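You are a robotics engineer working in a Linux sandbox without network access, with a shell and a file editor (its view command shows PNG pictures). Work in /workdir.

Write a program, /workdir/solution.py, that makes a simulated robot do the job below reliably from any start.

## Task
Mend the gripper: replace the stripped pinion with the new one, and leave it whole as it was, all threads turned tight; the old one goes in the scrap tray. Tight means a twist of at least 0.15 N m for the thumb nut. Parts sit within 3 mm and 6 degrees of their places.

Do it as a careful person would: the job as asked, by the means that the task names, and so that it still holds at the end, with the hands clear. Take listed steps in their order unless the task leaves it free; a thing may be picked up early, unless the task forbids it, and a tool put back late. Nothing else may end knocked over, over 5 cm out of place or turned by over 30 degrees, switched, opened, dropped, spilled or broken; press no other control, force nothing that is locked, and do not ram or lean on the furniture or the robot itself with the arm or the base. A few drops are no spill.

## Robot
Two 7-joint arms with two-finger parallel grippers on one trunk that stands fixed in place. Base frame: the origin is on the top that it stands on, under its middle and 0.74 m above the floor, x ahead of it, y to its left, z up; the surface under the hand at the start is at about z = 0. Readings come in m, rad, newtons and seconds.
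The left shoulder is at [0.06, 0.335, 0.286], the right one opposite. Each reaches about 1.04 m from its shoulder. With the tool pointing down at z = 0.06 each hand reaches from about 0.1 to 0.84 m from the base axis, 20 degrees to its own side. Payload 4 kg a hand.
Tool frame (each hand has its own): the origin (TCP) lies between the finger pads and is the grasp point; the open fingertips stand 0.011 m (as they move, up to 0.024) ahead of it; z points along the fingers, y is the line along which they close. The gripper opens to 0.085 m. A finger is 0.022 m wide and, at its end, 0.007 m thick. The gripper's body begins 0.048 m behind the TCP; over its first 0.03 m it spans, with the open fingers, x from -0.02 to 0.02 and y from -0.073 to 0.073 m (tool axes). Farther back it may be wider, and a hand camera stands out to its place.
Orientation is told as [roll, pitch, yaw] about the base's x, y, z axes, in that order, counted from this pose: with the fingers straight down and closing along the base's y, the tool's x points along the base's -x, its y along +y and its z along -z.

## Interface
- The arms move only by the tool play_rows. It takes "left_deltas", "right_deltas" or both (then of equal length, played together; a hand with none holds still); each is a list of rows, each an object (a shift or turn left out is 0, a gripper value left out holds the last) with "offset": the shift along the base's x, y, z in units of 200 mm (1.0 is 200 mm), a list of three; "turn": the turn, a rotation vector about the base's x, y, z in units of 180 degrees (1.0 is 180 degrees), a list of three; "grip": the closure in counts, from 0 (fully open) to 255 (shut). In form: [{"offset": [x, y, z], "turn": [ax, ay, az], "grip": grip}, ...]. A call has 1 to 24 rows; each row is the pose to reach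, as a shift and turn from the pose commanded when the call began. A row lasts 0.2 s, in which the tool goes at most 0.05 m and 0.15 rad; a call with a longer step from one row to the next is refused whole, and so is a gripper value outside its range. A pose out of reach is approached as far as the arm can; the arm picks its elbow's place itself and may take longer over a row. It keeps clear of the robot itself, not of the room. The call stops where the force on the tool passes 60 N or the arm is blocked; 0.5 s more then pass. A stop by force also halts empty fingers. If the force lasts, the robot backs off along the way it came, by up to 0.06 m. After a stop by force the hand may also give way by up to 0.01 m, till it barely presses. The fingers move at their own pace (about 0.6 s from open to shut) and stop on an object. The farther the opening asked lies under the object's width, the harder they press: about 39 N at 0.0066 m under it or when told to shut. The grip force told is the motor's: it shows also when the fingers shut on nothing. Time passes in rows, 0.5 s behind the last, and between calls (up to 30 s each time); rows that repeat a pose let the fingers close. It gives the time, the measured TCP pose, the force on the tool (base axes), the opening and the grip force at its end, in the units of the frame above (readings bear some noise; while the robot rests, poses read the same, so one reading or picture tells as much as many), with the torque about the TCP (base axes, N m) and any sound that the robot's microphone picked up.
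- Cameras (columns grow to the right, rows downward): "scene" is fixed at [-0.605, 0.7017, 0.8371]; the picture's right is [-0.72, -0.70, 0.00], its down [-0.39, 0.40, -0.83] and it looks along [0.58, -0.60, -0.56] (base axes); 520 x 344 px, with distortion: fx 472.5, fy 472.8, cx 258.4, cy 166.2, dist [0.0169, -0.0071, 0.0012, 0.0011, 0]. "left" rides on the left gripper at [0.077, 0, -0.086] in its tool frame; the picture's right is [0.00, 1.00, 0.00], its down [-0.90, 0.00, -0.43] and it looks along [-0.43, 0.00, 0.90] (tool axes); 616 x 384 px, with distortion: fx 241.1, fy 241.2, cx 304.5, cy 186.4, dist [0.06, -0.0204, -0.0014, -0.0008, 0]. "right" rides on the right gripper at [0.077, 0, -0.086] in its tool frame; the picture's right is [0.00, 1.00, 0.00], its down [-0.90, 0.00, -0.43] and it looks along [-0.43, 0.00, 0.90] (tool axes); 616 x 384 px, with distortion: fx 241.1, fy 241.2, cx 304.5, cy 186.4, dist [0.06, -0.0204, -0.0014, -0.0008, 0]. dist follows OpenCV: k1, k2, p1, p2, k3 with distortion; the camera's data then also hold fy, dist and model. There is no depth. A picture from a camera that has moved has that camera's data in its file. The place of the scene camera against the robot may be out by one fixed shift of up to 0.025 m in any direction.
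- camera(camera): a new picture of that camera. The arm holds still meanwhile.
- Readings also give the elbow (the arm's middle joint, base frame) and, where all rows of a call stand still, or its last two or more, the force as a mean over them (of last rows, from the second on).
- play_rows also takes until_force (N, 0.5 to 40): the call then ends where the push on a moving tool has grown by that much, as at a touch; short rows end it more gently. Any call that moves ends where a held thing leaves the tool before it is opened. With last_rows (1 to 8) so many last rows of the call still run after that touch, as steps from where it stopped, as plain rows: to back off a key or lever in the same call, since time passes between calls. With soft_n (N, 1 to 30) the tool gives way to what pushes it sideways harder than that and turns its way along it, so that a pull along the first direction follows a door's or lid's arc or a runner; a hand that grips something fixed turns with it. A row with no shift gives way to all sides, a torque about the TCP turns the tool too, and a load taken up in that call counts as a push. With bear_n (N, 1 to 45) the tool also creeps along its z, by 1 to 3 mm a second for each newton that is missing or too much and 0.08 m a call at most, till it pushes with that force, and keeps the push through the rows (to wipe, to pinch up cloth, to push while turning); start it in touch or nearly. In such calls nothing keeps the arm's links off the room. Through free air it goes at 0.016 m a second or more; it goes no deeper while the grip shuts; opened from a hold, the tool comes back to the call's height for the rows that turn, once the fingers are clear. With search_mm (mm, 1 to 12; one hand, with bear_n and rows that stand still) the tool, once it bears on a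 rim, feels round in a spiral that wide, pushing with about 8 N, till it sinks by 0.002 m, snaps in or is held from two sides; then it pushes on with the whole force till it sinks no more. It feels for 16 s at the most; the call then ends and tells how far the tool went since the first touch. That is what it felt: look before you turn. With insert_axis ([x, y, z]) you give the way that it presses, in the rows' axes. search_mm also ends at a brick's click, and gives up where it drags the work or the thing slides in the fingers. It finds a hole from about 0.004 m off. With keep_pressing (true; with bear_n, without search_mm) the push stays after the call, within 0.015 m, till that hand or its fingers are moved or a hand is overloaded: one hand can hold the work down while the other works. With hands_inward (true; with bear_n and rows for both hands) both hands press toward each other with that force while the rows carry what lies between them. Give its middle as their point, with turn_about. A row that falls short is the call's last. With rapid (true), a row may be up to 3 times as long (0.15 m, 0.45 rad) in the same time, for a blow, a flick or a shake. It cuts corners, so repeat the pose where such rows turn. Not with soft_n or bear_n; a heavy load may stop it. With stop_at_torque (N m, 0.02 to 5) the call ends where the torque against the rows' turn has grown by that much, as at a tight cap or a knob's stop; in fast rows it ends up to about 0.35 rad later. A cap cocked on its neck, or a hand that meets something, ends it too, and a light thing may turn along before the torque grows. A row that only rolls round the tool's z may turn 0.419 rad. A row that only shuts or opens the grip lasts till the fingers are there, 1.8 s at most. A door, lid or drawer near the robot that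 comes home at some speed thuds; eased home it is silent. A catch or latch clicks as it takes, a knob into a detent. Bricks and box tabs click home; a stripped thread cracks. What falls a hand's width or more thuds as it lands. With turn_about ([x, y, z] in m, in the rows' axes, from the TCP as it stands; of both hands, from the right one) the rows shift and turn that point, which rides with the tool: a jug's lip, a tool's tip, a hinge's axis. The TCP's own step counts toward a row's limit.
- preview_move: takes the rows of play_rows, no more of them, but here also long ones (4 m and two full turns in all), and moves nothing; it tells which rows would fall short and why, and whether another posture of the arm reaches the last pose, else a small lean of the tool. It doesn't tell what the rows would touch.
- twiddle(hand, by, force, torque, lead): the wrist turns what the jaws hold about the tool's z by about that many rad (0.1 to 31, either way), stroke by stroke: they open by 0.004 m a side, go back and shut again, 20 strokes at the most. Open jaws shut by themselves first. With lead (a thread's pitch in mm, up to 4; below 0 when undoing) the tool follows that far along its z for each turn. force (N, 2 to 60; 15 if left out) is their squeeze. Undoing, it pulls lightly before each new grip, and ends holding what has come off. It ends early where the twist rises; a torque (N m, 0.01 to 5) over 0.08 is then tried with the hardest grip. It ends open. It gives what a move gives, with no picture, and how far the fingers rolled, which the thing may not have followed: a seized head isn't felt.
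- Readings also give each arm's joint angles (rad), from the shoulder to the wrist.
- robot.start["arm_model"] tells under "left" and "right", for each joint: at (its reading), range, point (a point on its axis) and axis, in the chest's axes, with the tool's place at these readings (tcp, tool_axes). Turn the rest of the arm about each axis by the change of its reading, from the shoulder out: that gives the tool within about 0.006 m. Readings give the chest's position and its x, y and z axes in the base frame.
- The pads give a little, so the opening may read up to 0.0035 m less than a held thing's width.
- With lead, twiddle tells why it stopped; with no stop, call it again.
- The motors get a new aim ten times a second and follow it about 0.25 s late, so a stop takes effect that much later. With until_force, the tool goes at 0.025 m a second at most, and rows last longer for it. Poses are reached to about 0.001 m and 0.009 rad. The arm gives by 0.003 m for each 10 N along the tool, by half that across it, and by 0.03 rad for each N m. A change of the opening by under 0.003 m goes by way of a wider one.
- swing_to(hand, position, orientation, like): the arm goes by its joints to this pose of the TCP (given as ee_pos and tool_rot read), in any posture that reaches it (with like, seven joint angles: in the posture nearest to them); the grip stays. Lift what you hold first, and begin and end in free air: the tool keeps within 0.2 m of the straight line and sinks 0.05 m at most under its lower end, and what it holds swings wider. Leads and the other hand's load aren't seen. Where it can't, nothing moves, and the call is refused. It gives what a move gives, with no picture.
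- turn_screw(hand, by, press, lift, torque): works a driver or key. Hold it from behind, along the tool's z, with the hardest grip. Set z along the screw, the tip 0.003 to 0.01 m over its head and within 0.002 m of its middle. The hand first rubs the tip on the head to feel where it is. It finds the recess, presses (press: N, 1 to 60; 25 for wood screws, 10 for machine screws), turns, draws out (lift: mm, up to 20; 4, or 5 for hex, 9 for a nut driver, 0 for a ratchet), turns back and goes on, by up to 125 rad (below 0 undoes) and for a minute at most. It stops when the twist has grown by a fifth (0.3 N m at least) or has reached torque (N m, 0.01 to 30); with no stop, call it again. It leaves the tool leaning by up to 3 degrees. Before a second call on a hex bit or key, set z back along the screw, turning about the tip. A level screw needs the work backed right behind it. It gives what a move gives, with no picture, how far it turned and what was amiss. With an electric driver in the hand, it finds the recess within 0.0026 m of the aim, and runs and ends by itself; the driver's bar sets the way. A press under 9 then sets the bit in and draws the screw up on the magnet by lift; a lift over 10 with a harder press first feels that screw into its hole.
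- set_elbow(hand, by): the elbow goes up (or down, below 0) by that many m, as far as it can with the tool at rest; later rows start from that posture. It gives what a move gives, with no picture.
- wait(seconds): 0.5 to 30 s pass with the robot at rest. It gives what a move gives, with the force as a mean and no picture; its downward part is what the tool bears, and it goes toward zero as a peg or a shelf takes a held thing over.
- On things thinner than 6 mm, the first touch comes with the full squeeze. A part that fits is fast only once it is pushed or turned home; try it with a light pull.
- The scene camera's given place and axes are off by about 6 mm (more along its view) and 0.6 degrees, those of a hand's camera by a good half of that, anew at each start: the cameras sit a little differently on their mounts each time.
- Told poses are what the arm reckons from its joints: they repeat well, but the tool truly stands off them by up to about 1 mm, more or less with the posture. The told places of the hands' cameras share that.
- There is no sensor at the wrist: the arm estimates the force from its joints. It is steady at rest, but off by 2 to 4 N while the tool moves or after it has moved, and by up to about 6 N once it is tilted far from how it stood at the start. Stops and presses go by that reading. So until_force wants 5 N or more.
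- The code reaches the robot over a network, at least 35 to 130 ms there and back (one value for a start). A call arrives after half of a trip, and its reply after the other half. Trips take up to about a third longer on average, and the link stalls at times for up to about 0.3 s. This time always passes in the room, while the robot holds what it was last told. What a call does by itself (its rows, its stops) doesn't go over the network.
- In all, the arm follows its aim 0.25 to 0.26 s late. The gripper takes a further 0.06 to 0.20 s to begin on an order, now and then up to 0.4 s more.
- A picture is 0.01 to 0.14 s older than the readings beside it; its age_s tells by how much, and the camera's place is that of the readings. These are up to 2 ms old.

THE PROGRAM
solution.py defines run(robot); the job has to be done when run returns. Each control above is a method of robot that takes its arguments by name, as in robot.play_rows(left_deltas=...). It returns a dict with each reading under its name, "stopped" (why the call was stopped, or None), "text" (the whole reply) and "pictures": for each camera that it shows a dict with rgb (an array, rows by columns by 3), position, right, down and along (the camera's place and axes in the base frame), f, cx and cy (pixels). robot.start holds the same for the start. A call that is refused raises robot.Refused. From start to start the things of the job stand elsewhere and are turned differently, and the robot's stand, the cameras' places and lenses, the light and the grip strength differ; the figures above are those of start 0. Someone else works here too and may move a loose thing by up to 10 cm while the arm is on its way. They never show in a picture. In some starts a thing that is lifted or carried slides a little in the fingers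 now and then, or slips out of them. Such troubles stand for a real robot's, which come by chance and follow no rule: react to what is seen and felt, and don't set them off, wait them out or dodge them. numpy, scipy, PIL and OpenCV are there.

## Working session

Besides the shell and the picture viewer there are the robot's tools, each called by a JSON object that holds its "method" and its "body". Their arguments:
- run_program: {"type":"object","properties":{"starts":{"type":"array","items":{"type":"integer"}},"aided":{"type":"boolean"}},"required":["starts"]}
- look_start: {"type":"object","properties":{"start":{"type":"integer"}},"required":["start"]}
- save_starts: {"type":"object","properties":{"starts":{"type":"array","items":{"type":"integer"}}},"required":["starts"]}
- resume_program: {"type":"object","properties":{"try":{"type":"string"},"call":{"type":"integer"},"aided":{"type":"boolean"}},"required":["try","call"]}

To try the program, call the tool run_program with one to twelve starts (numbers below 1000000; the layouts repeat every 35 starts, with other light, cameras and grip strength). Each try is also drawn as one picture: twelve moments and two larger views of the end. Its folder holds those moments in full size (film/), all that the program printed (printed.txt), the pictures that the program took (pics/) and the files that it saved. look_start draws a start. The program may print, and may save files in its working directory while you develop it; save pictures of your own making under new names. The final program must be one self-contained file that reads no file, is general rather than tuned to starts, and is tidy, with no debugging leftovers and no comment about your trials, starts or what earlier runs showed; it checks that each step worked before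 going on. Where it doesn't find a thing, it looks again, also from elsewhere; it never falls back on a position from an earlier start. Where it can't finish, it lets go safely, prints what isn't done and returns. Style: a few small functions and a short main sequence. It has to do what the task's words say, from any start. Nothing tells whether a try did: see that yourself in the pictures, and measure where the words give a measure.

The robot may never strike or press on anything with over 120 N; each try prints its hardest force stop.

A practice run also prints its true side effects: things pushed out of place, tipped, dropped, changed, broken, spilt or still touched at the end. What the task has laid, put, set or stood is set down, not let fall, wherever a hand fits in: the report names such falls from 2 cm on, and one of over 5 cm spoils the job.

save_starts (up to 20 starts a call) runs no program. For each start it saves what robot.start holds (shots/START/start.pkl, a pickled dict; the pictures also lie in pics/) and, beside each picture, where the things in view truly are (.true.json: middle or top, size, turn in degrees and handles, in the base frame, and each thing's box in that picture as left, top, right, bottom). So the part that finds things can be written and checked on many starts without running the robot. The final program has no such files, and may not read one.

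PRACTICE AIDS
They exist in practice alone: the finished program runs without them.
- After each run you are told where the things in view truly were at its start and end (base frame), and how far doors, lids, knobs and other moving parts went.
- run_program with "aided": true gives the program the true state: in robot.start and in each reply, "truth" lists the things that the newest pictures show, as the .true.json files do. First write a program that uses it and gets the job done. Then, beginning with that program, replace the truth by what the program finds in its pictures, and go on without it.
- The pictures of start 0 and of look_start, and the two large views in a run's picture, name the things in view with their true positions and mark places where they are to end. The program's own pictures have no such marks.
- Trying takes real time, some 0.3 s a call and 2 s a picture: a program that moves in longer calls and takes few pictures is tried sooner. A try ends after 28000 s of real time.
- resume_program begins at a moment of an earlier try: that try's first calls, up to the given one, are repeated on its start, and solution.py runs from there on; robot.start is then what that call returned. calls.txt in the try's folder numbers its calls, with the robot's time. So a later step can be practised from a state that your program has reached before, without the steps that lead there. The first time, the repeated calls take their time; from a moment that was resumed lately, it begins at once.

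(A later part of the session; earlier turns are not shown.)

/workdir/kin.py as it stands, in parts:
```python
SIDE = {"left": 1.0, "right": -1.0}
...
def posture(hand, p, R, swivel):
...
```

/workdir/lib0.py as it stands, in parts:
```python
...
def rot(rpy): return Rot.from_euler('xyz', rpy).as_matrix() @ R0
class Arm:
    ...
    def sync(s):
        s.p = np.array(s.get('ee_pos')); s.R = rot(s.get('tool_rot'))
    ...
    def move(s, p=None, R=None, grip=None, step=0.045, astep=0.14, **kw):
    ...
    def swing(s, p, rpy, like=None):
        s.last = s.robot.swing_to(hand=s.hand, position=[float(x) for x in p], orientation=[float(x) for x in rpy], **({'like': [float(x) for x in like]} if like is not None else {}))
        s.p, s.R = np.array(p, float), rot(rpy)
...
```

{"method": "run_program", "body": {"starts": [6,41,76,111,146,5,40,75,32,67,33,68], "aided": true}}

```text
start 6: the program ran to its end; ended at 108 s after 80 calls; force stops 0; side effects: none; picture: runs/015_start6/film.png
truly, at the start (base frame, m): gripper body middle [0.223, -0.208, 0.025], turned -101.0 degrees; short rack finger middle [0.159, -0.216, 0.025], turned -101.0 degrees; long rack finger middle [0.186, -0.181, 0.025], turned -101.0 degrees; new pinion middle [0.2, -0.073, 0.012], turned -5.0 degrees; window cover middle [0.217, -0.207, 0.036], turned -101.0 degrees; thumb nut middle [0.221, -0.181, 0.047], turned -101.0 degrees; thumb nut middle [0.212, -0.234, 0.047], turned -101.0 degrees; stripped pinion middle [0.217, -0.207, 0.032], turned -101.0 degrees; scrap tray top [0.151, 0.113, 0.004], turned -108.0 degrees; leaflet middle [0.462, -0.072, 0.133], turned -92.0 degrees; hex key set middle [0.504, -0.64, 0.014], turned 115.0 degrees; scrap tray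 middle [0.151, 0.113, 0.015], turned -108.0 degrees
truly, at the end (base frame, m): gripper body middle [0.223, -0.208, 0.025], turned -101.0 degrees; short rack finger middle [0.159, -0.216, 0.025], turned -101.0 degrees; long rack finger middle [0.186, -0.181, 0.025], turned -101.0 degrees; new pinion middle [0.2, -0.074, 0.012], turned -4.0 degrees; window cover middle [0.217, -0.207, 0.036], turned -101.0 degrees; thumb nut middle [0.221, -0.181, 0.047], turned -101.0 degrees; thumb nut middle [0.212, -0.234, 0.047], turned -101.0 degrees; stripped pinion middle [0.217, -0.207, 0.032], turned -101.0 degrees; scrap tray top [0.151, 0.113, 0.004], turned -108.0 degrees; scrap tray middle [0.151, 0.113, 0.015], turned -108.0 degrees; leaflet middle [0.462, -0.072, 0.133], turned -92.0 degrees
grip0 23.2 ([0, 0, 23], 0, 18) -5.0  []

start 41: the program ran to its end; ended at 89 s after 72 calls; force stops 0; side effects: none; picture: runs/015_start41/film.png
truly, at the start (base frame, m): gripper body middle [0.223, -0.208, 0.025], turned -101.0 degrees; short rack finger middle [0.159, -0.216, 0.025], turned -101.0 degrees; long rack finger middle [0.186, -0.181, 0.025], turned -101.0 degrees; new pinion middle [0.2, -0.073, 0.012], turned -5.0 degrees; window cover middle [0.217, -0.207, 0.036], turned -101.0 degrees; thumb nut middle [0.221, -0.181, 0.047], turned -101.0 degrees; thumb nut middle [0.212, -0.234, 0.047], turned -101.0 degrees; stripped pinion middle [0.217, -0.207, 0.032], turned -101.0 degrees; scrap tray top [0.151, 0.113, 0.004], turned -108.0 degrees; leaflet middle [0.462, -0.072, 0.133], turned -92.0 degrees; hex key set middle [0.504, -0.64, 0.014], turned 115.0 degrees
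truly, at the end (base frame, m): gripper body middle [0.223, -0.208, 0.025], turned -101.0 degrees; short rack finger middle [0.159, -0.216, 0.025], turned -101.0 degrees; long rack finger middle [0.186, -0.181, 0.025], turned -101.0 degrees; new pinion middle [0.2, -0.073, 0.012], turned 3.0 degrees; window cover middle [0.217, -0.207, 0.036], turned -101.0 degrees; thumb nut middle [0.221, -0.181, 0.047], turned -101.0 degrees; thumb nut middle [0.212, -0.234, 0.047], turned -101.0 degrees; stripped pinion middle [0.217, -0.207, 0.032], turned -101.0 degrees; scrap tray top [0.151, 0.113, 0.004], turned -108.0 degrees; scrap tray middle [0.151, 0.113, 0.015], turned -108.0 degrees; leaflet middle [0.462, -0.072, 0.133], turned -92.0 degrees
SHORT ['row 2 (row 2: joint 6 at its end (1 is at the shoulder); short by 0.026 m and 0.0 rad)']
grip0 22.3 ([0, 0, 23], 0, 18) -5.0  []
m0 23.3 ([1, 0, 38], 0, 17) 1.0  []
m1 24.5 ([-1, 0, 56], 0, 0) 1.0 stopped in row 3 (left hand): the held thing left the tool; the commanded pose is now the measured one []
grip1 30.7 ([1, 0, 23], 0, 18) 2.0  []

start 76: the program ran to its end; ended at 104 s after 80 calls; force stops 0; side effects: none; picture: runs/015_start76/film.png
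truly, at the start (base frame, m): gripper body middle [0.223, -0.208, 0.025], turned -101.0 degrees; short rack finger middle [0.159, -0.216, 0.025], turned -101.0 degrees; long rack finger middle [0.186, -0.181, 0.025], turned -101.0 degrees; new pinion middle [0.2, -0.073, 0.012], turned -5.0 degrees; window cover middle [0.217, -0.207, 0.036], turned -101.0 degrees; thumb nut middle [0.221, -0.181, 0.047], turned -101.0 degrees; thumb nut middle [0.212, -0.234, 0.047], turned -101.0 degrees; stripped pinion middle [0.217, -0.207, 0.032], turned -101.0 degrees; scrap tray top [0.151, 0.113, 0.004], turned -108.0 degrees; leaflet middle [0.462, -0.072, 0.133], turned -92.0 degrees; hex key set middle [0.504, -0.64, 0.014], turned 115.0 degrees; scrap tray middle [0.151, 0.113, 0.015], turned -108.0 degrees
truly, at the end (base frame, m): gripper body middle [0.223, -0.208, 0.025], turned -101.0 degrees; short rack finger middle [0.159, -0.216, 0.025], turned -101.0 degrees; long rack finger middle [0.186, -0.181, 0.025], turned -101.0 degrees; new pinion middle [0.2, -0.073, 0.012], turned -4.0 degrees; window cover middle [0.217, -0.207, 0.036], turned -101.0 degrees; thumb nut middle [0.221, -0.181, 0.047], turned -101.0 degrees; thumb nut middle [0.212, -0.234, 0.047], turned -101.0 degrees; stripped pinion middle [0.217, -0.207, 0.032], turned -101.0 degrees; scrap tray top [0.151, 0.113, 0.004], turned -108.0 degrees; scrap tray middle [0.151, 0.113, 0.015], turned -108.0 degrees; leaflet middle [0.462, -0.072, 0.133], turned -92.0 degrees
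grip0 22.8 ([0, 0, 24], 0, 18) -5.0  []

start 111: the program ran to its end; ended at 105 s after 80 calls; force stops 0; side effects: none; picture: runs/015_start111/film.png
truly, at the start (base frame, m): gripper body middle [0.223, -0.208, 0.025], turned -101.0 degrees; short rack finger middle [0.159, -0.216, 0.025], turned -101.0 degrees; long rack finger middle [0.186, -0.182, 0.025], turned -101.0 degrees; new pinion middle [0.2, -0.073, 0.012], turned -5.0 degrees; window cover middle [0.216, -0.207, 0.036], turned -101.0 degrees; thumb nut middle [0.221, -0.181, 0.047], turned -101.0 degrees; thumb nut middle [0.211, -0.234, 0.047], turned -101.0 degrees; stripped pinion middle [0.216, -0.207, 0.032], turned -101.0 degrees; scrap tray top [0.151, 0.113, 0.004], turned -108.0 degrees; leaflet middle [0.462, -0.073, 0.133], turned -92.0 degrees; hex key set middle [0.504, -0.64, 0.014], turned 115.0 degrees
truly, at the end (base frame, m): gripper body middle [0.223, -0.208, 0.025], turned -101.0 degrees; short rack finger middle [0.159, -0.216, 0.025], turned -101.0 degrees; long rack finger middle [0.186, -0.182, 0.025], turned -101.0 degrees; new pinion middle [0.201, -0.074, 0.012], turned -4.0 degrees; window cover middle [0.216, -0.207, 0.036], turned -101.0 degrees; thumb nut middle [0.221, -0.181, 0.047], turned -101.0 degrees; thumb nut middle [0.211, -0.234, 0.047], turned -101.0 degrees; stripped pinion middle [0.216, -0.207, 0.032], turned -101.0 degrees; scrap tray top [0.151, 0.113, 0.004], turned -108.0 degrees; scrap tray middle [0.151, 0.113, 0.015], turned -108.0 degrees; leaflet middle [0.462, -0.073, 0.133], turned -92.0 degrees
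SHORT ['row 3 (row 3: joint 6 at its end (1 is at the shoulder); short by 0.03 m and 0.0 rad)']
grip0 23.1 ([0, 0, 23], 0, 18) -5.0  []

start 146: the program ran to its end; ended at 95 s after 74 calls; force stops 0; side effects: none; picture: runs/015_start146/film.png
truly, at the start (base frame, m): gripper body middle [0.223, -0.208, 0.025], turned -101.0 degrees; short rack finger middle [0.159, -0.216, 0.025], turned -101.0 degrees; long rack finger middle [0.186, -0.181, 0.025], turned -101.0 degrees; new pinion middle [0.2, -0.073, 0.012], turned -5.0 degrees; window cover middle [0.217, -0.207, 0.036], turned -101.0 degrees; thumb nut middle [0.221, -0.181, 0.047], turned -101.0 degrees; thumb nut middle [0.212, -0.234, 0.047], turned -101.0 degrees; stripped pinion middle [0.217, -0.207, 0.032], turned -101.0 degrees; scrap tray top [0.151, 0.113, 0.004], turned -108.0 degrees; leaflet middle [0.462, -0.072, 0.133], turned -92.0 degrees; hex key set middle [0.504, -0.64, 0.014], turned 115.0 degrees
truly, at the end (base frame, m): gripper body middle [0.223, -0.208, 0.025], turned -101.0 degrees; short rack finger middle [0.159, -0.216, 0.025], turned -101.0 degrees; long rack finger middle [0.186, -0.181, 0.025], turned -101.0 degrees; new pinion middle [0.213, -0.055, 0.012], turned 5.0 degrees; window cover middle [0.217, -0.207, 0.036], turned -101.0 degrees; thumb nut middle [0.221, -0.181, 0.047], turned -101.0 degrees; thumb nut middle [0.212, -0.234, 0.047], turned -101.0 degrees; stripped pinion middle [0.217, -0.207, 0.032], turned -101.0 degrees; scrap tray top [0.151, 0.113, 0.004], turned -108.0 degrees; scrap tray middle [0.151, 0.113, 0.015], turned -108.0 degrees; leaflet middle [0.462, -0.072, 0.133], turned -92.0 degrees
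SHORT ['row 3 (row 3: joint 6 at its end (1 is at the shoulder); short by 0.017 m and 0.0 rad)']
grip0 23.2 ([0, 0, 23], 0, 18) -5.0  []
m3 71.2 ([14, -7, 88], 0, 0) 5.0  []
MOVED {'name': 'new pinion', 'centre': [0.212, -0.055, 0.012], 'size': [0.035, 0.035, 0.024], 'yaw': 5.0, 'tilt': 0, 'foot_top_z': [0.0, 0.024]} [ 0.2   -0.074  0.   ]
grip3 77.8 ([1, 0, 24], 1, 18) 5.0  []
m5 86.8 ([0, 0, 22], 1, 18) 5.0  []
m6 89.0 ([0, 0, 24], 1, 18) 5.0  []

start 5: the program ran to its end; ended at 96 s after 76 calls; force stops 0; side effects: none; picture: runs/015_start5/film.png
truly, at the start (base frame, m): gripper body middle [0.177, -0.136, 0.025], turned -65.0 degrees; short rack finger middle [0.13, -0.18, 0.025], turned -65.0 degrees; long rack finger middle [0.131, -0.136, 0.025], turned -65.0 degrees; new pinion middle [0.213, 0.088, 0.012], turned 137.0 degrees; window cover middle [0.171, -0.139, 0.036], turned -65.0 degrees; thumb nut middle [0.159, -0.114, 0.047], turned -65.0 degrees; thumb nut middle [0.182, -0.163, 0.047], turned -65.0 degrees; scrap tray top [0.029, 0.147, 0.004], turned -118.0 degrees; hex key set middle [0.504, -0.54, 0.014], turned 115.0 degrees; leaflet middle [0.386, -0.018, 0.133], turned -91.0 degrees; safety goggles middle [0.594, -0.95, 0.037], turned -80.0 degrees
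truly, at the end (base frame, m): gripper body middle [0.177, -0.136, 0.025], turned -65.0 degrees; short rack finger middle [0.13, -0.18, 0.025], turned -65.0 degrees; long rack finger middle [0.131, -0.136, 0.025], turned -65.0 degrees; new pinion middle [0.213, 0.072, 0.012], turned 145.0 degrees; window cover middle [0.171, -0.139, 0.036], turned -65.0 degrees; thumb nut middle [0.159, -0.114, 0.047], turned -65.0 degrees; thumb nut middle [0.182, -0.163, 0.047], turned -65.0 degrees; scrap tray top [0.029, 0.147, 0.004], turned -118.0 degrees; leaflet middle [0.386, -0.018, 0.133], turned -91.0 degrees; scrap tray middle [0.029, 0.147, 0.015], turned -118.0 degrees
grip0 22.2 ([0, 0, 23], 1, 18) 138.0  []
m5 31.3 ([-18, 5, 148], 0, 0) 147.0 stopped in row 7 (right hand): the held thing left the tool; the commanded pose is now the measured one []
MOVED {'name': 'new pinion', 'centre': [0.212, 0.07, 0.012], 'size': [0.035, 0.035, 0.024], 'yaw': 147.0, 'tilt': 0, 'foot_top_z': [0.0, 0.024]} [0.213 0.088 0.   ]
grip1 37.7 ([1, 0, 23], 0, 18) 147.0  []
grip2 58.4 ([-1, 0, 23], 0, 18) 146.0  []
grip3 78.9 ([1, 0, 24], 0, 17) 145.0  []
m8 91.9 ([0, 0, 22], 0, 17) 145.0  []

start 40: the program ran to its end; ended at 106 s after 80 calls; force stops 0; side effects: none; picture: runs/015_start40/film.png
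truly, at the start (base frame, m): gripper body middle [0.177, -0.136, 0.025], turned -65.0 degrees; short rack finger middle [0.13, -0.18, 0.025], turned -65.0 degrees; long rack finger middle [0.131, -0.136, 0.025], turned -65.0 degrees; new pinion middle [0.214, 0.087, 0.012], turned 137.0 degrees; window cover middle [0.171, -0.139, 0.036], turned -65.0 degrees; thumb nut middle [0.159, -0.114, 0.047], turned -65.0 degrees; thumb nut middle [0.182, -0.163, 0.047], turned -65.0 degrees; scrap tray top [0.029, 0.147, 0.004], turned -118.0 degrees; leaflet middle [0.386, -0.018, 0.133], turned -91.0 degrees; hex key set middle [0.504, -0.54, 0.014], turned 115.0 degrees
truly, at the end (base frame, m): gripper body middle [0.177, -0.136, 0.025], turned -65.0 degrees; short rack finger middle [0.13, -0.18, 0.025], turned -65.0 degrees; long rack finger middle [0.131, -0.136, 0.025], turned -65.0 degrees; new pinion middle [0.214, 0.088, 0.012], turned 140.0 degrees; window cover middle [0.171, -0.139, 0.036], turned -65.0 degrees; thumb nut middle [0.159, -0.114, 0.047], turned -65.0 degrees; thumb nut middle [0.182, -0.163, 0.047], turned -65.0 degrees; scrap tray top [0.029, 0.147, 0.004], turned -118.0 degrees; leaflet middle [0.386, -0.018, 0.133], turned -91.0 degrees; scrap tray middle [0.029, 0.147, 0.015], turned -118.0 degrees
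grip0 22.3 ([0, 0, 22], 0, 18) 137.0  []
m2 47.9 ([1, 0, 24], 1, 18) 138.0  []

start 75: the program ran to its end; ended at 91 s after 72 calls; force stops 0; side effects: none; picture: runs/015_start75/film.png
truly, at the start (base frame, m): gripper body middle [0.177, -0.136, 0.025], turned -65.0 degrees; short rack finger middle [0.13, -0.18, 0.025], turned -65.0 degrees; long rack finger middle [0.131, -0.136, 0.025], turned -65.0 degrees; new pinion middle [0.213, 0.088, 0.012], turned 137.0 degrees; window cover middle [0.171, -0.139, 0.036], turned -65.0 degrees; thumb nut middle [0.159, -0.114, 0.047], turned -65.0 degrees; thumb nut middle [0.182, -0.163, 0.047], turned -65.0 degrees; stripped pinion middle [0.171, -0.139, 0.032], turned -65.0 degrees; scrap tray top [0.029, 0.147, 0.004], turned -118.0 degrees; hex key set middle [0.504, -0.54, 0.014], turned 115.0 degrees; leaflet middle [0.386, -0.018, 0.133], turned -91.0 degrees
truly, at the end (base frame, m): gripper body middle [0.177, -0.136, 0.025], turned -65.0 degrees; short rack finger middle [0.13, -0.18, 0.025], turned -65.0 degrees; long rack finger middle [0.131, -0.136, 0.025], turned -65.0 degrees; new pinion middle [0.214, 0.062, 0.012], turned 145.0 degrees; window cover middle [0.171, -0.139, 0.036], turned -65.0 degrees; thumb nut middle [0.159, -0.114, 0.047], turned -65.0 degrees; thumb nut middle [0.182, -0.163, 0.047], turned -65.0 degrees; stripped pinion middle [0.171, -0.139, 0.032], turned -65.0 degrees; scrap tray top [0.029, 0.147, 0.004], turned -118.0 degrees; leaflet middle [0.386, -0.018, 0.133], turned -91.0 degrees; scrap tray middle [0.029, 0.147, 0.015], turned -118.0 degrees
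grip0 22.3 ([-1, 0, 24], 1, 18) 137.0  []
m4 50.3 ([1, 0, 24], 0, 18) 137.0  []
m6 75.6 ([1, 0, 69], 0, 0) 146.0  []
grip3 81.8 ([-1, 1, 23], 1, 17) 146.0  []
m4 88.7 ([4, -1, 88], 0, 0) 145.0  []

start 32: the program ran to its end; ended at 103 s after 80 calls; force stops 0; side effects: none; picture: runs/015_start32/film.png
truly, at the start (base frame, m): gripper body middle [0.344, 0.335, 0.025], turned -119.0 degrees; short rack finger middle [0.282, 0.347, 0.025], turned -119.0 degrees; long rack finger middle [0.317, 0.372, 0.025], turned -119.0 degrees; new pinion middle [0.267, 0.208, 0.012], turned 157.0 degrees; window cover middle [0.339, 0.338, 0.036], turned -119.0 degrees; thumb nut middle [0.352, 0.362, 0.047], turned -119.0 degrees; thumb nut middle [0.326, 0.315, 0.047], turned -119.0 degrees; stripped pinion middle [0.339, 0.338, 0.032], turned -119.0 degrees; scrap tray top [0.451, 0.549, 0.004], turned -129.0 degrees; leaflet middle [0.565, 0.184, 0.133], turned -141.0 degrees; scrap tray middle [0.451, 0.549, 0.015], turned -129.0 degrees
truly, at the end (base frame, m): gripper body middle [0.344, 0.335, 0.025], turned -119.0 degrees; short rack finger middle [0.282, 0.347, 0.025], turned -119.0 degrees; long rack finger middle [0.317, 0.372, 0.025], turned -119.0 degrees; new pinion middle [0.267, 0.209, 0.012], turned 156.0 degrees; window cover middle [0.339, 0.338, 0.036], turned -119.0 degrees; thumb nut middle [0.352, 0.362, 0.047], turned -119.0 degrees; thumb nut middle [0.326, 0.315, 0.047], turned -119.0 degrees; stripped pinion middle [0.339, 0.338, 0.032], turned -119.0 degrees; scrap tray top [0.451, 0.549, 0.004], turned -129.0 degrees; leaflet middle [0.565, 0.184, 0.133], turned -141.0 degrees; scrap tray middle [0.451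, 0.549, 0.015], turned -129.0 degrees
grip0 22.3 ([0, 0, 23], 0, 18) 157.0  []
m1 88.2 ([2, 0, 23], 0, 18) 156.0  []

start 67: the program ran to its end; ended at 108 s after 80 calls; force stops 0; side effects: none; picture: runs/015_start67/film.png
truly, at the start (base frame, m): gripper body middle [0.344, 0.335, 0.025], turned -119.0 degrees; short rack finger middle [0.282, 0.347, 0.025], turned -119.0 degrees; long rack finger middle [0.317, 0.372, 0.025], turned -119.0 degrees; new pinion middle [0.267, 0.208, 0.012], turned 157.0 degrees; window cover middle [0.339, 0.338, 0.036], turned -119.0 degrees; thumb nut middle [0.352, 0.362, 0.047], turned -119.0 degrees; thumb nut middle [0.326, 0.315, 0.047], turned -119.0 degrees; stripped pinion middle [0.339, 0.338, 0.032], turned -119.0 degrees; scrap tray top [0.451, 0.549, 0.004], turned -129.0 degrees; scrap tray middle [0.451, 0.549, 0.015], turned -129.0 degrees; leaflet middle [0.565, 0.184, 0.133], turned -141.0 degrees
truly, at the end (base frame, m): gripper body middle [0.344, 0.335, 0.025], turned -119.0 degrees; short rack finger middle [0.282, 0.347, 0.025], turned -119.0 degrees; long rack finger middle [0.317, 0.372, 0.025], turned -119.0 degrees; new pinion middle [0.268, 0.208, 0.012], turned 144.0 degrees; window cover middle [0.339, 0.338, 0.036], turned -119.0 degrees; thumb nut middle [0.352, 0.362, 0.047], turned -119.0 degrees; thumb nut middle [0.326, 0.315, 0.047], turned -119.0 degrees; stripped pinion middle [0.339, 0.338, 0.032], turned -119.0 degrees; scrap tray top [0.451, 0.549, 0.004], turned -129.0 degrees; leaflet middle [0.565, 0.184, 0.133], turned -141.0 degrees; scrap tray middle [0.451, 0.549, 0.015], turned -129.0 degrees
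grip0 23.2 ([0, 0, 24], 0, 18) 157.0  []

start 33: the program ran to its end; ended at 101 s after 80 calls; force stops 0; side effects: none; picture: runs/015_start33/film.png
truly, at the start (base frame, m): gripper body middle [0.316, 0.343, 0.025], turned -138.0 degrees; short rack finger middle [0.261, 0.376, 0.025], turned -138.0 degrees; long rack finger middle [0.303, 0.387, 0.025], turned -138.0 degrees; new pinion middle [0.26, 0.207, 0.012], turned -33.0 degrees; window cover middle [0.312, 0.348, 0.036], turned -138.0 degrees; thumb nut middle [0.332, 0.366, 0.047], turned -138.0 degrees; thumb nut middle [0.292, 0.33, 0.047], turned -138.0 degrees; stripped pinion middle [0.312, 0.348, 0.032], turned -138.0 degrees; scrap tray top [0.465, 0.576, 0.004], turned -105.0 degrees; scrap tray middle [0.465, 0.576, 0.015], turned -105.0 degrees; leaflet middle [0.574, 0.134, 0.133], turned -142.0 degrees
truly, at the end (base frame, m): gripper body middle [0.316, 0.343, 0.025], turned -138.0 degrees; short rack finger middle [0.261, 0.376, 0.025], turned -138.0 degrees; long rack finger middle [0.303, 0.387, 0.025], turned -138.0 degrees; new pinion middle [0.261, 0.207, 0.012], turned -34.0 degrees; window cover middle [0.312, 0.348, 0.036], turned -138.0 degrees; thumb nut middle [0.332, 0.366, 0.047], turned -138.0 degrees; thumb nut middle [0.292, 0.33, 0.047], turned -138.0 degrees; stripped pinion middle [0.312, 0.348, 0.032], turned -138.0 degrees; scrap tray top [0.465, 0.576, 0.004], turned -105.0 degrees; leaflet middle [0.574, 0.134, 0.133], turned -142.0 degrees; scrap tray middle [0.465, 0.576, 0.015], turned -105.0 degrees
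grip0 22.4 ([0, 0, 23], 0, 18) -33.0  []
m4 90.9 ([-2, 1, 23], 0, 18) -34.0  []

start 68: the program ran to its end; ended at 93 s after 71 calls; force stops 0; side effects: none; picture: runs/015_start68/film.png
truly, at the start (base frame, m): gripper body middle [0.316, 0.343, 0.025], turned -138.0 degrees; short rack finger middle [0.261, 0.376, 0.025], turned -138.0 degrees; long rack finger middle [0.303, 0.387, 0.025], turned -138.0 degrees; new pinion middle [0.26, 0.207, 0.012], turned -33.0 degrees; window cover middle [0.312, 0.348, 0.036], turned -138.0 degrees; thumb nut middle [0.332, 0.366, 0.047], turned -138.0 degrees; thumb nut middle [0.292, 0.33, 0.047], turned -138.0 degrees; stripped pinion middle [0.312, 0.348, 0.032], turned -138.0 degrees; scrap tray top [0.465, 0.576, 0.004], turned -105.0 degrees; scrap tray middle [0.465, 0.576, 0.015], turned -105.0 degrees; leaflet middle [0.574, 0.134, 0.133], turned -142.0 degrees
truly, at the end (base frame, m): gripper body middle [0.316, 0.343, 0.025], turned -138.0 degrees; short rack finger middle [0.261, 0.376, 0.025], turned -138.0 degrees; long rack finger middle [0.303, 0.387, 0.025], turned -138.0 degrees; new pinion middle [0.2, 0.14, 0.012], turned -30.0 degrees; window cover middle [0.312, 0.348, 0.036], turned -138.0 degrees; thumb nut middle [0.332, 0.366, 0.047], turned -138.0 degrees; thumb nut middle [0.292, 0.33, 0.047], turned -138.0 degrees; stripped pinion middle [0.312, 0.348, 0.032], turned -138.0 degrees; scrap tray top [0.465, 0.576, 0.004], turned -105.0 degrees; leaflet middle [0.574, 0.134, 0.133], turned -142.0 degrees
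grip0 22.7 ([-84, -32, 23], 0, 0) -29.0  []
m0 23.8 ([-83, -32, 38], 0, 0) -29.0  []
MOVED {'name': 'new pinion', 'centre': [0.201, 0.14, 0.012], 'size': [0.035, 0.035, 0.024], 'yaw': -29.0, 'tilt': 0, 'foot_top_z': [0.0, 0.024]} [0.26  0.207 0.   ]
grip1 30.9 ([0, 0, 23], 0, 18) -29.0  []
```

```bash
cd /workdir; cat > e12.py <<'E'
def run(robot):
    arms = {h: Arm(robot, h) for h in SIDE}
    T = list(robot.start['truth'])
    for h, a in arms.items():
        a.move([a.p[0], a.p[1], 0.37]); a.sync()
    order = sorted(SIDE, key=lambda h: SIDE[h] * arms[h].p[1])
    def go(h, p, yaw, pitch=0, sw=0):
        s = SIDE[h]; p = np.array([p[0], s*p[1], p[2]]); rpy = [0, pitch, s*yaw]
        q = posture(h, p, rot(rpy), sw)[0]
        try: arms[h].swing(p, rpy, q)
        except robot.Refused as e: print('refused', h, p, e); return
        if arms[h].last['stopped']: print(arms[h].last['stopped'])
        T.extend(robot.camera(camera=h)['truth'])
    for h in order: go(h, [0.30, 0.19, 0.40], np.pi)
    for h in order: go(h, [0.14, 0.17, 0.42], np.pi, -0.15)
    T.extend(robot.camera(camera='scene')['truth'])
    pickle.dump(T, open('truth.pkl', 'wb'))
E
cat lib0.py kin.py e12.py > solution.py
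```

```text
(no output)
```

{"method": "run_program", "body": {"starts": [0,2,7,9,11,12,17,21,23,25,27,28], "aided": true}}

```text
start 0: the program ran to its end; ended at 25 s after 11 calls; force stops 0; side effects: none; picture: runs/016_start0/film.png
truly, at the start (base frame, m): gripper body middle [0.207, -0.061, 0.025], turned -78.0 degrees; short rack finger middle [0.151, -0.093, 0.025], turned -78.0 degrees; long rack finger middle [0.162, -0.05, 0.025], turned -78.0 degrees; new pinion middle [0.154, -0.287, 0.012], turned 72.0 degrees; window cover middle [0.2, -0.062, 0.036], turned -78.0 degrees; thumb nut middle [0.195, -0.036, 0.047], turned -78.0 degrees; thumb nut middle [0.206, -0.089, 0.047], turned -78.0 degrees; stripped pinion middle [0.2, -0.062, 0.032], turned -78.0 degrees; scrap tray top [0.02, 0.184, 0.004], turned -87.0 degrees; leaflet middle [0.46, -0.137, 0.133], turned -84.0 degrees; calculator middle [0.483, 0.45, 0.01], turned -98.0 degrees
truly, at the end (base frame, m): gripper body middle [0.207, -0.061, 0.025], turned -78.0 degrees; short rack finger middle [0.151, -0.093, 0.025], turned -78.0 degrees; long rack finger middle [0.162, -0.05, 0.025], turned -78.0 degrees; new pinion middle [0.154, -0.287, 0.012], turned 72.0 degrees; window cover middle [0.2, -0.062, 0.036], turned -78.0 degrees; thumb nut middle [0.195, -0.036, 0.047], turned -78.0 degrees; thumb nut middle [0.206, -0.089, 0.047], turned -78.0 degrees; stripped pinion middle [0.2, -0.062, 0.032], turned -78.0 degrees; scrap tray top [0.02, 0.184, 0.004], turned -87.0 degrees; scrap tray middle [0.02, 0.184, 0.015], turned -87.0 degrees

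start 2: the program ran to its end; ended at 21 s after 11 calls; force stops 0; side effects: none; picture: runs/016_start2/film.png
truly, at the start (base frame, m): gripper body middle [0.279, 0.457, 0.025], turned -179.0 degrees; short rack finger middle [0.259, 0.518, 0.025], turned -179.0 degrees; long rack finger middle [0.298, 0.499, 0.025], turned -179.0 degrees; new pinion middle [0.267, 0.247, 0.012], turned -9.0 degrees; window cover middle [0.279, 0.464, 0.036], turned -179.0 degrees; thumb nut middle [0.306, 0.464, 0.047], turned -179.0 degrees; thumb nut middle [0.252, 0.463, 0.047], turned -179.0 degrees; stripped pinion middle [0.279, 0.464, 0.032], turned -179.0 degrees; scrap tray top [0.601, 0.442, 0.004], turned -103.0 degrees; leaflet middle [0.459, 0.094, 0.133], turned -144.0 degrees; scrap tray middle [0.601, 0.442, 0.015], turned -103.0 degrees
truly, at the end (base frame, m): gripper body middle [0.279, 0.457, 0.025], turned -179.0 degrees; short rack finger middle [0.259, 0.518, 0.025], turned -179.0 degrees; long rack finger middle [0.298, 0.499, 0.025], turned -179.0 degrees; new pinion middle [0.267, 0.247, 0.012], turned -9.0 degrees; window cover middle [0.279, 0.464, 0.036], turned -179.0 degrees; thumb nut middle [0.306, 0.464, 0.047], turned -179.0 degrees; thumb nut middle [0.252, 0.463, 0.047], turned -179.0 degrees; stripped pinion middle [0.279, 0.464, 0.032], turned -179.0 degrees; scrap tray top [0.601, 0.442, 0.004], turned -103.0 degrees; hex key set middle [0.186, -0.314, 0.014], turned 70.0 degrees

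start 7: the program ran to its end; ended at 22 s after 11 calls; force stops 0; side effects: none; picture: runs/016_start7/film.png
truly, at the start (base frame, m): gripper body middle [0.163, 0.151, 0.025], turned 76.0 degrees; short rack finger middle [0.227, 0.155, 0.025], turned 76.0 degrees; long rack finger middle [0.198, 0.122, 0.025], turned 76.0 degrees; window cover middle [0.169, 0.149, 0.036], turned 76.0 degrees; thumb nut middle [0.163, 0.123, 0.047], turned 76.0 degrees; thumb nut middle [0.176, 0.176, 0.047], turned 76.0 degrees; stripped pinion middle [0.169, 0.149, 0.032], turned 76.0 degrees; scrap tray top [0.243, -0.083, 0.004], turned 61.0 degrees; scrap tray middle [0.243, -0.083, 0.015], turned 61.0 degrees
truly, at the end (base frame, m): gripper body middle [0.163, 0.151, 0.025], turned 76.0 degrees; short rack finger middle [0.227, 0.155, 0.025], turned 76.0 degrees; long rack finger middle [0.198, 0.122, 0.025], turned 76.0 degrees; new pinion middle [0.174, 0.506, 0.012], turned 147.0 degrees; window cover middle [0.169, 0.149, 0.036], turned 76.0 degrees; thumb nut middle [0.163, 0.123, 0.047], turned 76.0 degrees; thumb nut middle [0.176, 0.176, 0.047], turned 76.0 degrees; stripped pinion middle [0.169, 0.149, 0.032], turned 76.0 degrees; scrap tray top [0.243, -0.083, 0.004], turned 61.0 degrees; scrap tray middle [0.243, -0.083, 0.015], turned 61.0 degrees; leaflet middle [-0.146, 0.273, 0.133], turned 91.0 degrees

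start 9: the program ran to its end; ended at 22 s after 11 calls; force stops 0; side effects: none; picture: runs/016_start9/film.png
truly, at the start (base frame, m): gripper body middle [0.208, -0.223, 0.025], turned -112.0 degrees; short rack finger middle [0.145, -0.218, 0.025], turned -112.0 degrees; long rack finger middle [0.177, -0.189, 0.025], turned -112.0 degrees; new pinion middle [-0.05, -0.495, 0.012], turned 118.0 degrees; window cover middle [0.202, -0.221, 0.036], turned -112.0 degrees; thumb nut middle [0.213, -0.196, 0.047], turned -112.0 degrees; thumb nut middle [0.192, -0.246, 0.047], turned -112.0 degrees; stripped pinion middle [0.202, -0.221, 0.032], turned -112.0 degrees; scrap tray top [0.17, 0.008, 0.004], turned -93.0 degrees; leaflet middle [0.44, -0.414, 0.133], turned -93.0 degrees; scrap tray middle [0.17, 0.008, 0.015], turned -93.0 degrees
truly, at the end (base frame, m): gripper body middle [0.208, -0.223, 0.025], turned -112.0 degrees; short rack finger middle [0.145, -0.218, 0.025], turned -112.0 degrees; long rack finger middle [0.177, -0.189, 0.025], turned -112.0 degrees; new pinion middle [-0.05, -0.495, 0.012], turned 118.0 degrees; window cover middle [0.202, -0.221, 0.036], turned -112.0 degrees; thumb nut middle [0.213, -0.196, 0.047], turned -112.0 degrees; thumb nut middle [0.192, -0.246, 0.047], turned -112.0 degrees; stripped pinion middle [0.202, -0.221, 0.032], turned -112.0 degrees; scrap tray top [0.17, 0.008, 0.004], turned -93.0 degrees; scrap tray middle [0.17, 0.008, 0.015], turned -93.0 degrees

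start 11: the program ran to its end; ended at 22 s after 11 calls; force stops 0; side effects: none; picture: runs/016_start11/film.png
truly, at the start (base frame, m): gripper body middle [0.191, 0.2, 0.025], turned 113.0 degrees; short rack finger middle [0.239, 0.241, 0.025], turned 113.0 degrees; long rack finger middle [0.236, 0.198, 0.025], turned 113.0 degrees; new pinion middle [0.066, 0.127, 0.012], turned 123.0 degrees; window cover middle [0.197, 0.202, 0.036], turned 113.0 degrees; thumb nut middle [0.207, 0.177, 0.047], turned 113.0 degrees; thumb nut middle [0.186, 0.227, 0.047], turned 113.0 degrees; stripped pinion middle [0.197, 0.202, 0.032], turned 113.0 degrees; scrap tray top [0.235, -0.098, 0.004], turned 107.0 degrees; scrap tray middle [0.235, -0.098, 0.015], turned 107.0 degrees
truly, at the end (base frame, m): gripper body middle [0.191, 0.2, 0.025], turned 113.0 degrees; short rack finger middle [0.239, 0.241, 0.025], turned 113.0 degrees; long rack finger middle [0.236, 0.198, 0.025], turned 113.0 degrees; new pinion middle [0.066, 0.127, 0.012], turned 123.0 degrees; window cover middle [0.197, 0.202, 0.036], turned 113.0 degrees; thumb nut middle [0.207, 0.177, 0.047], turned 113.0 degrees; thumb nut middle [0.186, 0.227, 0.047], turned 113.0 degrees; stripped pinion middle [0.197, 0.202, 0.032], turned 113.0 degrees; scrap tray top [0.235, -0.098, 0.004], turned 107.0 degrees; scrap tray middle [0.235, -0.098, 0.015], turned 107.0 degrees

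start 12: the program ran to its end; ended at 21 s after 11 calls; force stops 0; side effects: none; picture: runs/016_start12/film.png
truly, at the start (base frame, m): gripper body middle [0.189, -0.079, 0.025], turned 147.0 degrees; short rack finger middle [0.205, -0.017, 0.025], turned 147.0 degrees; long rack finger middle [0.227, -0.054, 0.025], turned 147.0 degrees; new pinion middle [-0.094, 0.016, 0.012], turned -53.0 degrees; window cover middle [0.192, -0.073, 0.036], turned 147.0 degrees; thumb nut middle [0.215, -0.088, 0.047], turned 147.0 degrees; thumb nut middle [0.169, -0.059, 0.047], turned 147.0 degrees; scrap tray top [0.177, -0.387, 0.004], turned 87.0 degrees; scrap tray middle [0.177, -0.387, 0.015], turned 87.0 degrees
truly, at the end (base frame, m): gripper body middle [0.189, -0.079, 0.025], turned 147.0 degrees; short rack finger middle [0.205, -0.017, 0.025], turned 147.0 degrees; long rack finger middle [0.227, -0.054, 0.025], turned 147.0 degrees; new pinion middle [-0.094, 0.016, 0.012], turned -53.0 degrees; window cover middle [0.192, -0.073, 0.036], turned 147.0 degrees; thumb nut middle [0.215, -0.088, 0.047], turned 147.0 degrees; thumb nut middle [0.169, -0.059, 0.047], turned 147.0 degrees; stripped pinion middle [0.192, -0.073, 0.032], turned 147.0 degrees; scrap tray top [0.177, -0.387, 0.004], turned 87.0 degrees; leaflet middle [-0.117, -0.284, 0.133], turned 95.0 degrees

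start 17: the program ran to its end; ended at 21 s after 11 calls; force stops 0; side effects: none; picture: runs/016_start17/film.png
truly, at the start (base frame, m): gripper body middle [0.226, 0.167, 0.025], turned 86.0 degrees; short rack finger middle [0.288, 0.182, 0.025], turned 86.0 degrees; long rack finger middle [0.266, 0.145, 0.025], turned 86.0 degrees; new pinion middle [0.046, 0.246, 0.012], turned 136.0 degrees; window cover middle [0.233, 0.166, 0.036], turned 86.0 degrees; thumb nut middle [0.231, 0.139, 0.047], turned 86.0 degrees; thumb nut middle [0.234, 0.193, 0.047], turned 86.0 degrees; stripped pinion middle [0.233, 0.166, 0.032], turned 86.0 degrees; scrap tray top [0.136, -0.158, 0.004], turned 110.0 degrees; scrap tray middle [0.136, -0.158, 0.015], turned 110.0 degrees
truly, at the end (base frame, m): gripper body middle [0.226, 0.167, 0.025], turned 86.0 degrees; short rack finger middle [0.288, 0.182, 0.025], turned 86.0 degrees; long rack finger middle [0.266, 0.145, 0.025], turned 86.0 degrees; new pinion middle [0.046, 0.246, 0.012], turned 136.0 degrees; window cover middle [0.233, 0.166, 0.036], turned 86.0 degrees; thumb nut middle [0.231, 0.139, 0.047], turned 86.0 degrees; thumb nut middle [0.234, 0.193, 0.047], turned 86.0 degrees; stripped pinion middle [0.233, 0.166, 0.032], turned 86.0 degrees; scrap tray top [0.136, -0.158, 0.004], turned 110.0 degrees; scrap tray middle [0.136, -0.158, 0.015], turned 110.0 degrees

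start 21: the program ran to its end; ended at 23 s after 11 calls; force stops 0; side effects: none; picture: runs/016_start21/film.png
truly, at the start (base frame, m): gripper body middle [0.158, 0.167, 0.025], turned 95.0 degrees; short rack finger middle [0.217, 0.191, 0.025], turned 95.0 degrees; long rack finger middle [0.201, 0.15, 0.025], turned 95.0 degrees; new pinion middle [0.012, 0.1, 0.012], turned 61.0 degrees; window cover middle [0.164, 0.167, 0.036], turned 95.0 degrees; thumb nut middle [0.166, 0.14, 0.047], turned 95.0 degrees; thumb nut middle [0.162, 0.194, 0.047], turned 95.0 degrees; stripped pinion middle [0.164, 0.167, 0.032], turned 95.0 degrees; scrap tray top [0.164, -0.095, 0.004], turned 85.0 degrees; scrap tray middle [0.164, -0.095, 0.015], turned 85.0 degrees
truly, at the end (base frame, m): gripper body middle [0.158, 0.167, 0.025], turned 95.0 degrees; short rack finger middle [0.217, 0.191, 0.025], turned 95.0 degrees; long rack finger middle [0.201, 0.15, 0.025], turned 95.0 degrees; new pinion middle [0.012, 0.1, 0.012], turned 61.0 degrees; window cover middle [0.164, 0.167, 0.036], turned 95.0 degrees; thumb nut middle [0.166, 0.14, 0.047], turned 95.0 degrees; thumb nut middle [0.162, 0.194, 0.047], turned 95.0 degrees; stripped pinion middle [0.164, 0.167, 0.032], turned 95.0 degrees; scrap tray top [0.164, -0.095, 0.004], turned 85.0 degrees; scrap tray middle [0.164, -0.095, 0.015], turned 85.0 degrees

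start 23: the program ran to its end; ended at 21 s after 11 calls; force stops 0; side effects: none; picture: runs/016_start23/film.png
truly, at the start (base frame, m): gripper body middle [0.242, -0.175, 0.025], turned 89.0 degrees; short rack finger middle [0.303, -0.157, 0.025], turned 89.0 degrees; long rack finger middle [0.283, -0.196, 0.025], turned 89.0 degrees; new pinion middle [0.171, -0.317, 0.012], turned 51.0 degrees; window cover middle [0.249, -0.175, 0.036], turned 89.0 degrees; thumb nut middle [0.248, -0.202, 0.047], turned 89.0 degrees; thumb nut middle [0.249, -0.148, 0.047], turned 89.0 degrees; stripped pinion middle [0.249, -0.175, 0.032], turned 89.0 degrees; scrap tray top [0.323, -0.42, 0.004], turned 112.0 degrees; scrap tray middle [0.323, -0.42, 0.015], turned 112.0 degrees
truly, at the end (base frame, m): gripper body middle [0.242, -0.175, 0.025], turned 89.0 degrees; short rack finger middle [0.303, -0.157, 0.025], turned 89.0 degrees; long rack finger middle [0.283, -0.196, 0.025], turned 89.0 degrees; new pinion middle [0.171, -0.317, 0.012], turned 51.0 degrees; window cover middle [0.249, -0.175, 0.036], turned 89.0 degrees; thumb nut middle [0.248, -0.202, 0.047], turned 89.0 degrees; thumb nut middle [0.249, -0.148, 0.047], turned 89.0 degrees; stripped pinion middle [0.249, -0.175, 0.032], turned 89.0 degrees; scrap tray top [0.323, -0.42, 0.004], turned 112.0 degrees; leaflet middle [-0.109, -0.285, 0.133], turned 87.0 degrees

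start 25: the program ran to its end; ended at 21 s after 11 calls; force stops 0; side effects: none; picture: runs/016_start25/film.png
truly, at the start (base frame, m): gripper body middle [0.175, 0.077, 0.025], turned -109.0 degrees; short rack finger middle [0.111, 0.078, 0.025], turned -109.0 degrees; long rack finger middle [0.142, 0.109, 0.025], turned -109.0 degrees; new pinion middle [-0.097, 0.12, 0.012], turned -90.0 degrees; window cover middle [0.169, 0.079, 0.036], turned -109.0 degrees; thumb nut middle [0.178, 0.104, 0.047], turned -109.0 degrees; thumb nut middle [0.16, 0.053, 0.047], turned -109.0 degrees; stripped pinion middle [0.169, 0.079, 0.032], turned -109.0 degrees; scrap tray top [0.39, 0.416, 0.004], turned -159.0 degrees; leaflet middle [0.459, 0.022, 0.133], turned -141.0 degrees; scrap tray middle [0.39, 0.416, 0.015], turned -159.0 degrees
truly, at the end (base frame, m): gripper body middle [0.175, 0.077, 0.025], turned -109.0 degrees; short rack finger middle [0.111, 0.078, 0.025], turned -109.0 degrees; long rack finger middle [0.142, 0.109, 0.025], turned -109.0 degrees; new pinion middle [-0.097, 0.12, 0.012], turned -90.0 degrees; window cover middle [0.169, 0.079, 0.036], turned -109.0 degrees; thumb nut middle [0.178, 0.104, 0.047], turned -109.0 degrees; thumb nut middle [0.16, 0.053, 0.047], turned -109.0 degrees; stripped pinion middle [0.169, 0.079, 0.032], turned -109.0 degrees

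start 27: the program ran to its end; ended at 22 s after 11 calls; force stops 0; side effects: none; picture: runs/016_start27/film.png
truly, at the start (base frame, m): gripper body middle [0.181, 0.122, 0.025], turned 150.0 degrees; short rack finger middle [0.194, 0.184, 0.025], turned 150.0 degrees; long rack finger middle [0.219, 0.148, 0.025], turned 150.0 degrees; new pinion middle [-0.042, 0.31, 0.012], turned -3.0 degrees; window cover middle [0.184, 0.127, 0.036], turned 150.0 degrees; thumb nut middle [0.208, 0.114, 0.047], turned 150.0 degrees; thumb nut middle [0.161, 0.141, 0.047], turned 150.0 degrees; stripped pinion middle [0.184, 0.127, 0.032], turned 150.0 degrees; scrap tray top [0.206, -0.074, 0.004], turned 101.0 degrees; scrap tray middle [0.206, -0.074, 0.015], turned 101.0 degrees
truly, at the end (base frame, m): gripper body middle [0.181, 0.122, 0.025], turned 150.0 degrees; short rack finger middle [0.194, 0.184, 0.025], turned 150.0 degrees; long rack finger middle [0.219, 0.148, 0.025], turned 150.0 degrees; new pinion middle [-0.042, 0.31, 0.012], turned -3.0 degrees; window cover middle [0.184, 0.127, 0.036], turned 150.0 degrees; thumb nut middle [0.208, 0.114, 0.047], turned 150.0 degrees; thumb nut middle [0.161, 0.141, 0.047], turned 150.0 degrees; stripped pinion middle [0.184, 0.127, 0.032], turned 150.0 degrees; scrap tray top [0.206, -0.074, 0.004], turned 101.0 degrees; scrap tray middle [0.206, -0.074, 0.015], turned 101.0 degrees

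start 28: the program ran to its end; ended at 25 s after 11 calls; force stops 0; side effects: none; picture: runs/016_start28/film.png
truly, at the start (base frame, m): gripper body middle [0.16, 0.021, 0.025], turned 119.0 degrees; short rack finger middle [0.204, 0.068, 0.025], turned 119.0 degrees; long rack finger middle [0.206, 0.024, 0.025], turned 119.0 degrees; new pinion middle [0.191, 0.253, 0.012], turned -174.0 degrees; window cover middle [0.166, 0.024, 0.036], turned 119.0 degrees; thumb nut middle [0.179, 0.001, 0.047], turned 119.0 degrees; thumb nut middle [0.153, 0.048, 0.047], turned 119.0 degrees; stripped pinion middle [0.166, 0.024, 0.032], turned 119.0 degrees; scrap tray top [0.036, -0.162, 0.004], turned 100.0 degrees
truly, at the end (base frame, m): gripper body middle [0.16, 0.021, 0.025], turned 119.0 degrees; short rack finger middle [0.204, 0.068, 0.025], turned 119.0 degrees; long rack finger middle [0.206, 0.024, 0.025], turned 119.0 degrees; new pinion middle [0.191, 0.253, 0.012], turned -174.0 degrees; window cover middle [0.166, 0.024, 0.036], turned 119.0 degrees; thumb nut middle [0.179, 0.001, 0.047], turned 119.0 degrees; thumb nut middle [0.153, 0.048, 0.047], turned 119.0 degrees; stripped pinion middle [0.166, 0.024, 0.032], turned 119.0 degrees; scrap tray top [0.036, -0.162, 0.004], turned 100.0 degrees; scrap tray middle [0.036, -0.162, 0.015], turned 100.0 degrees
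```

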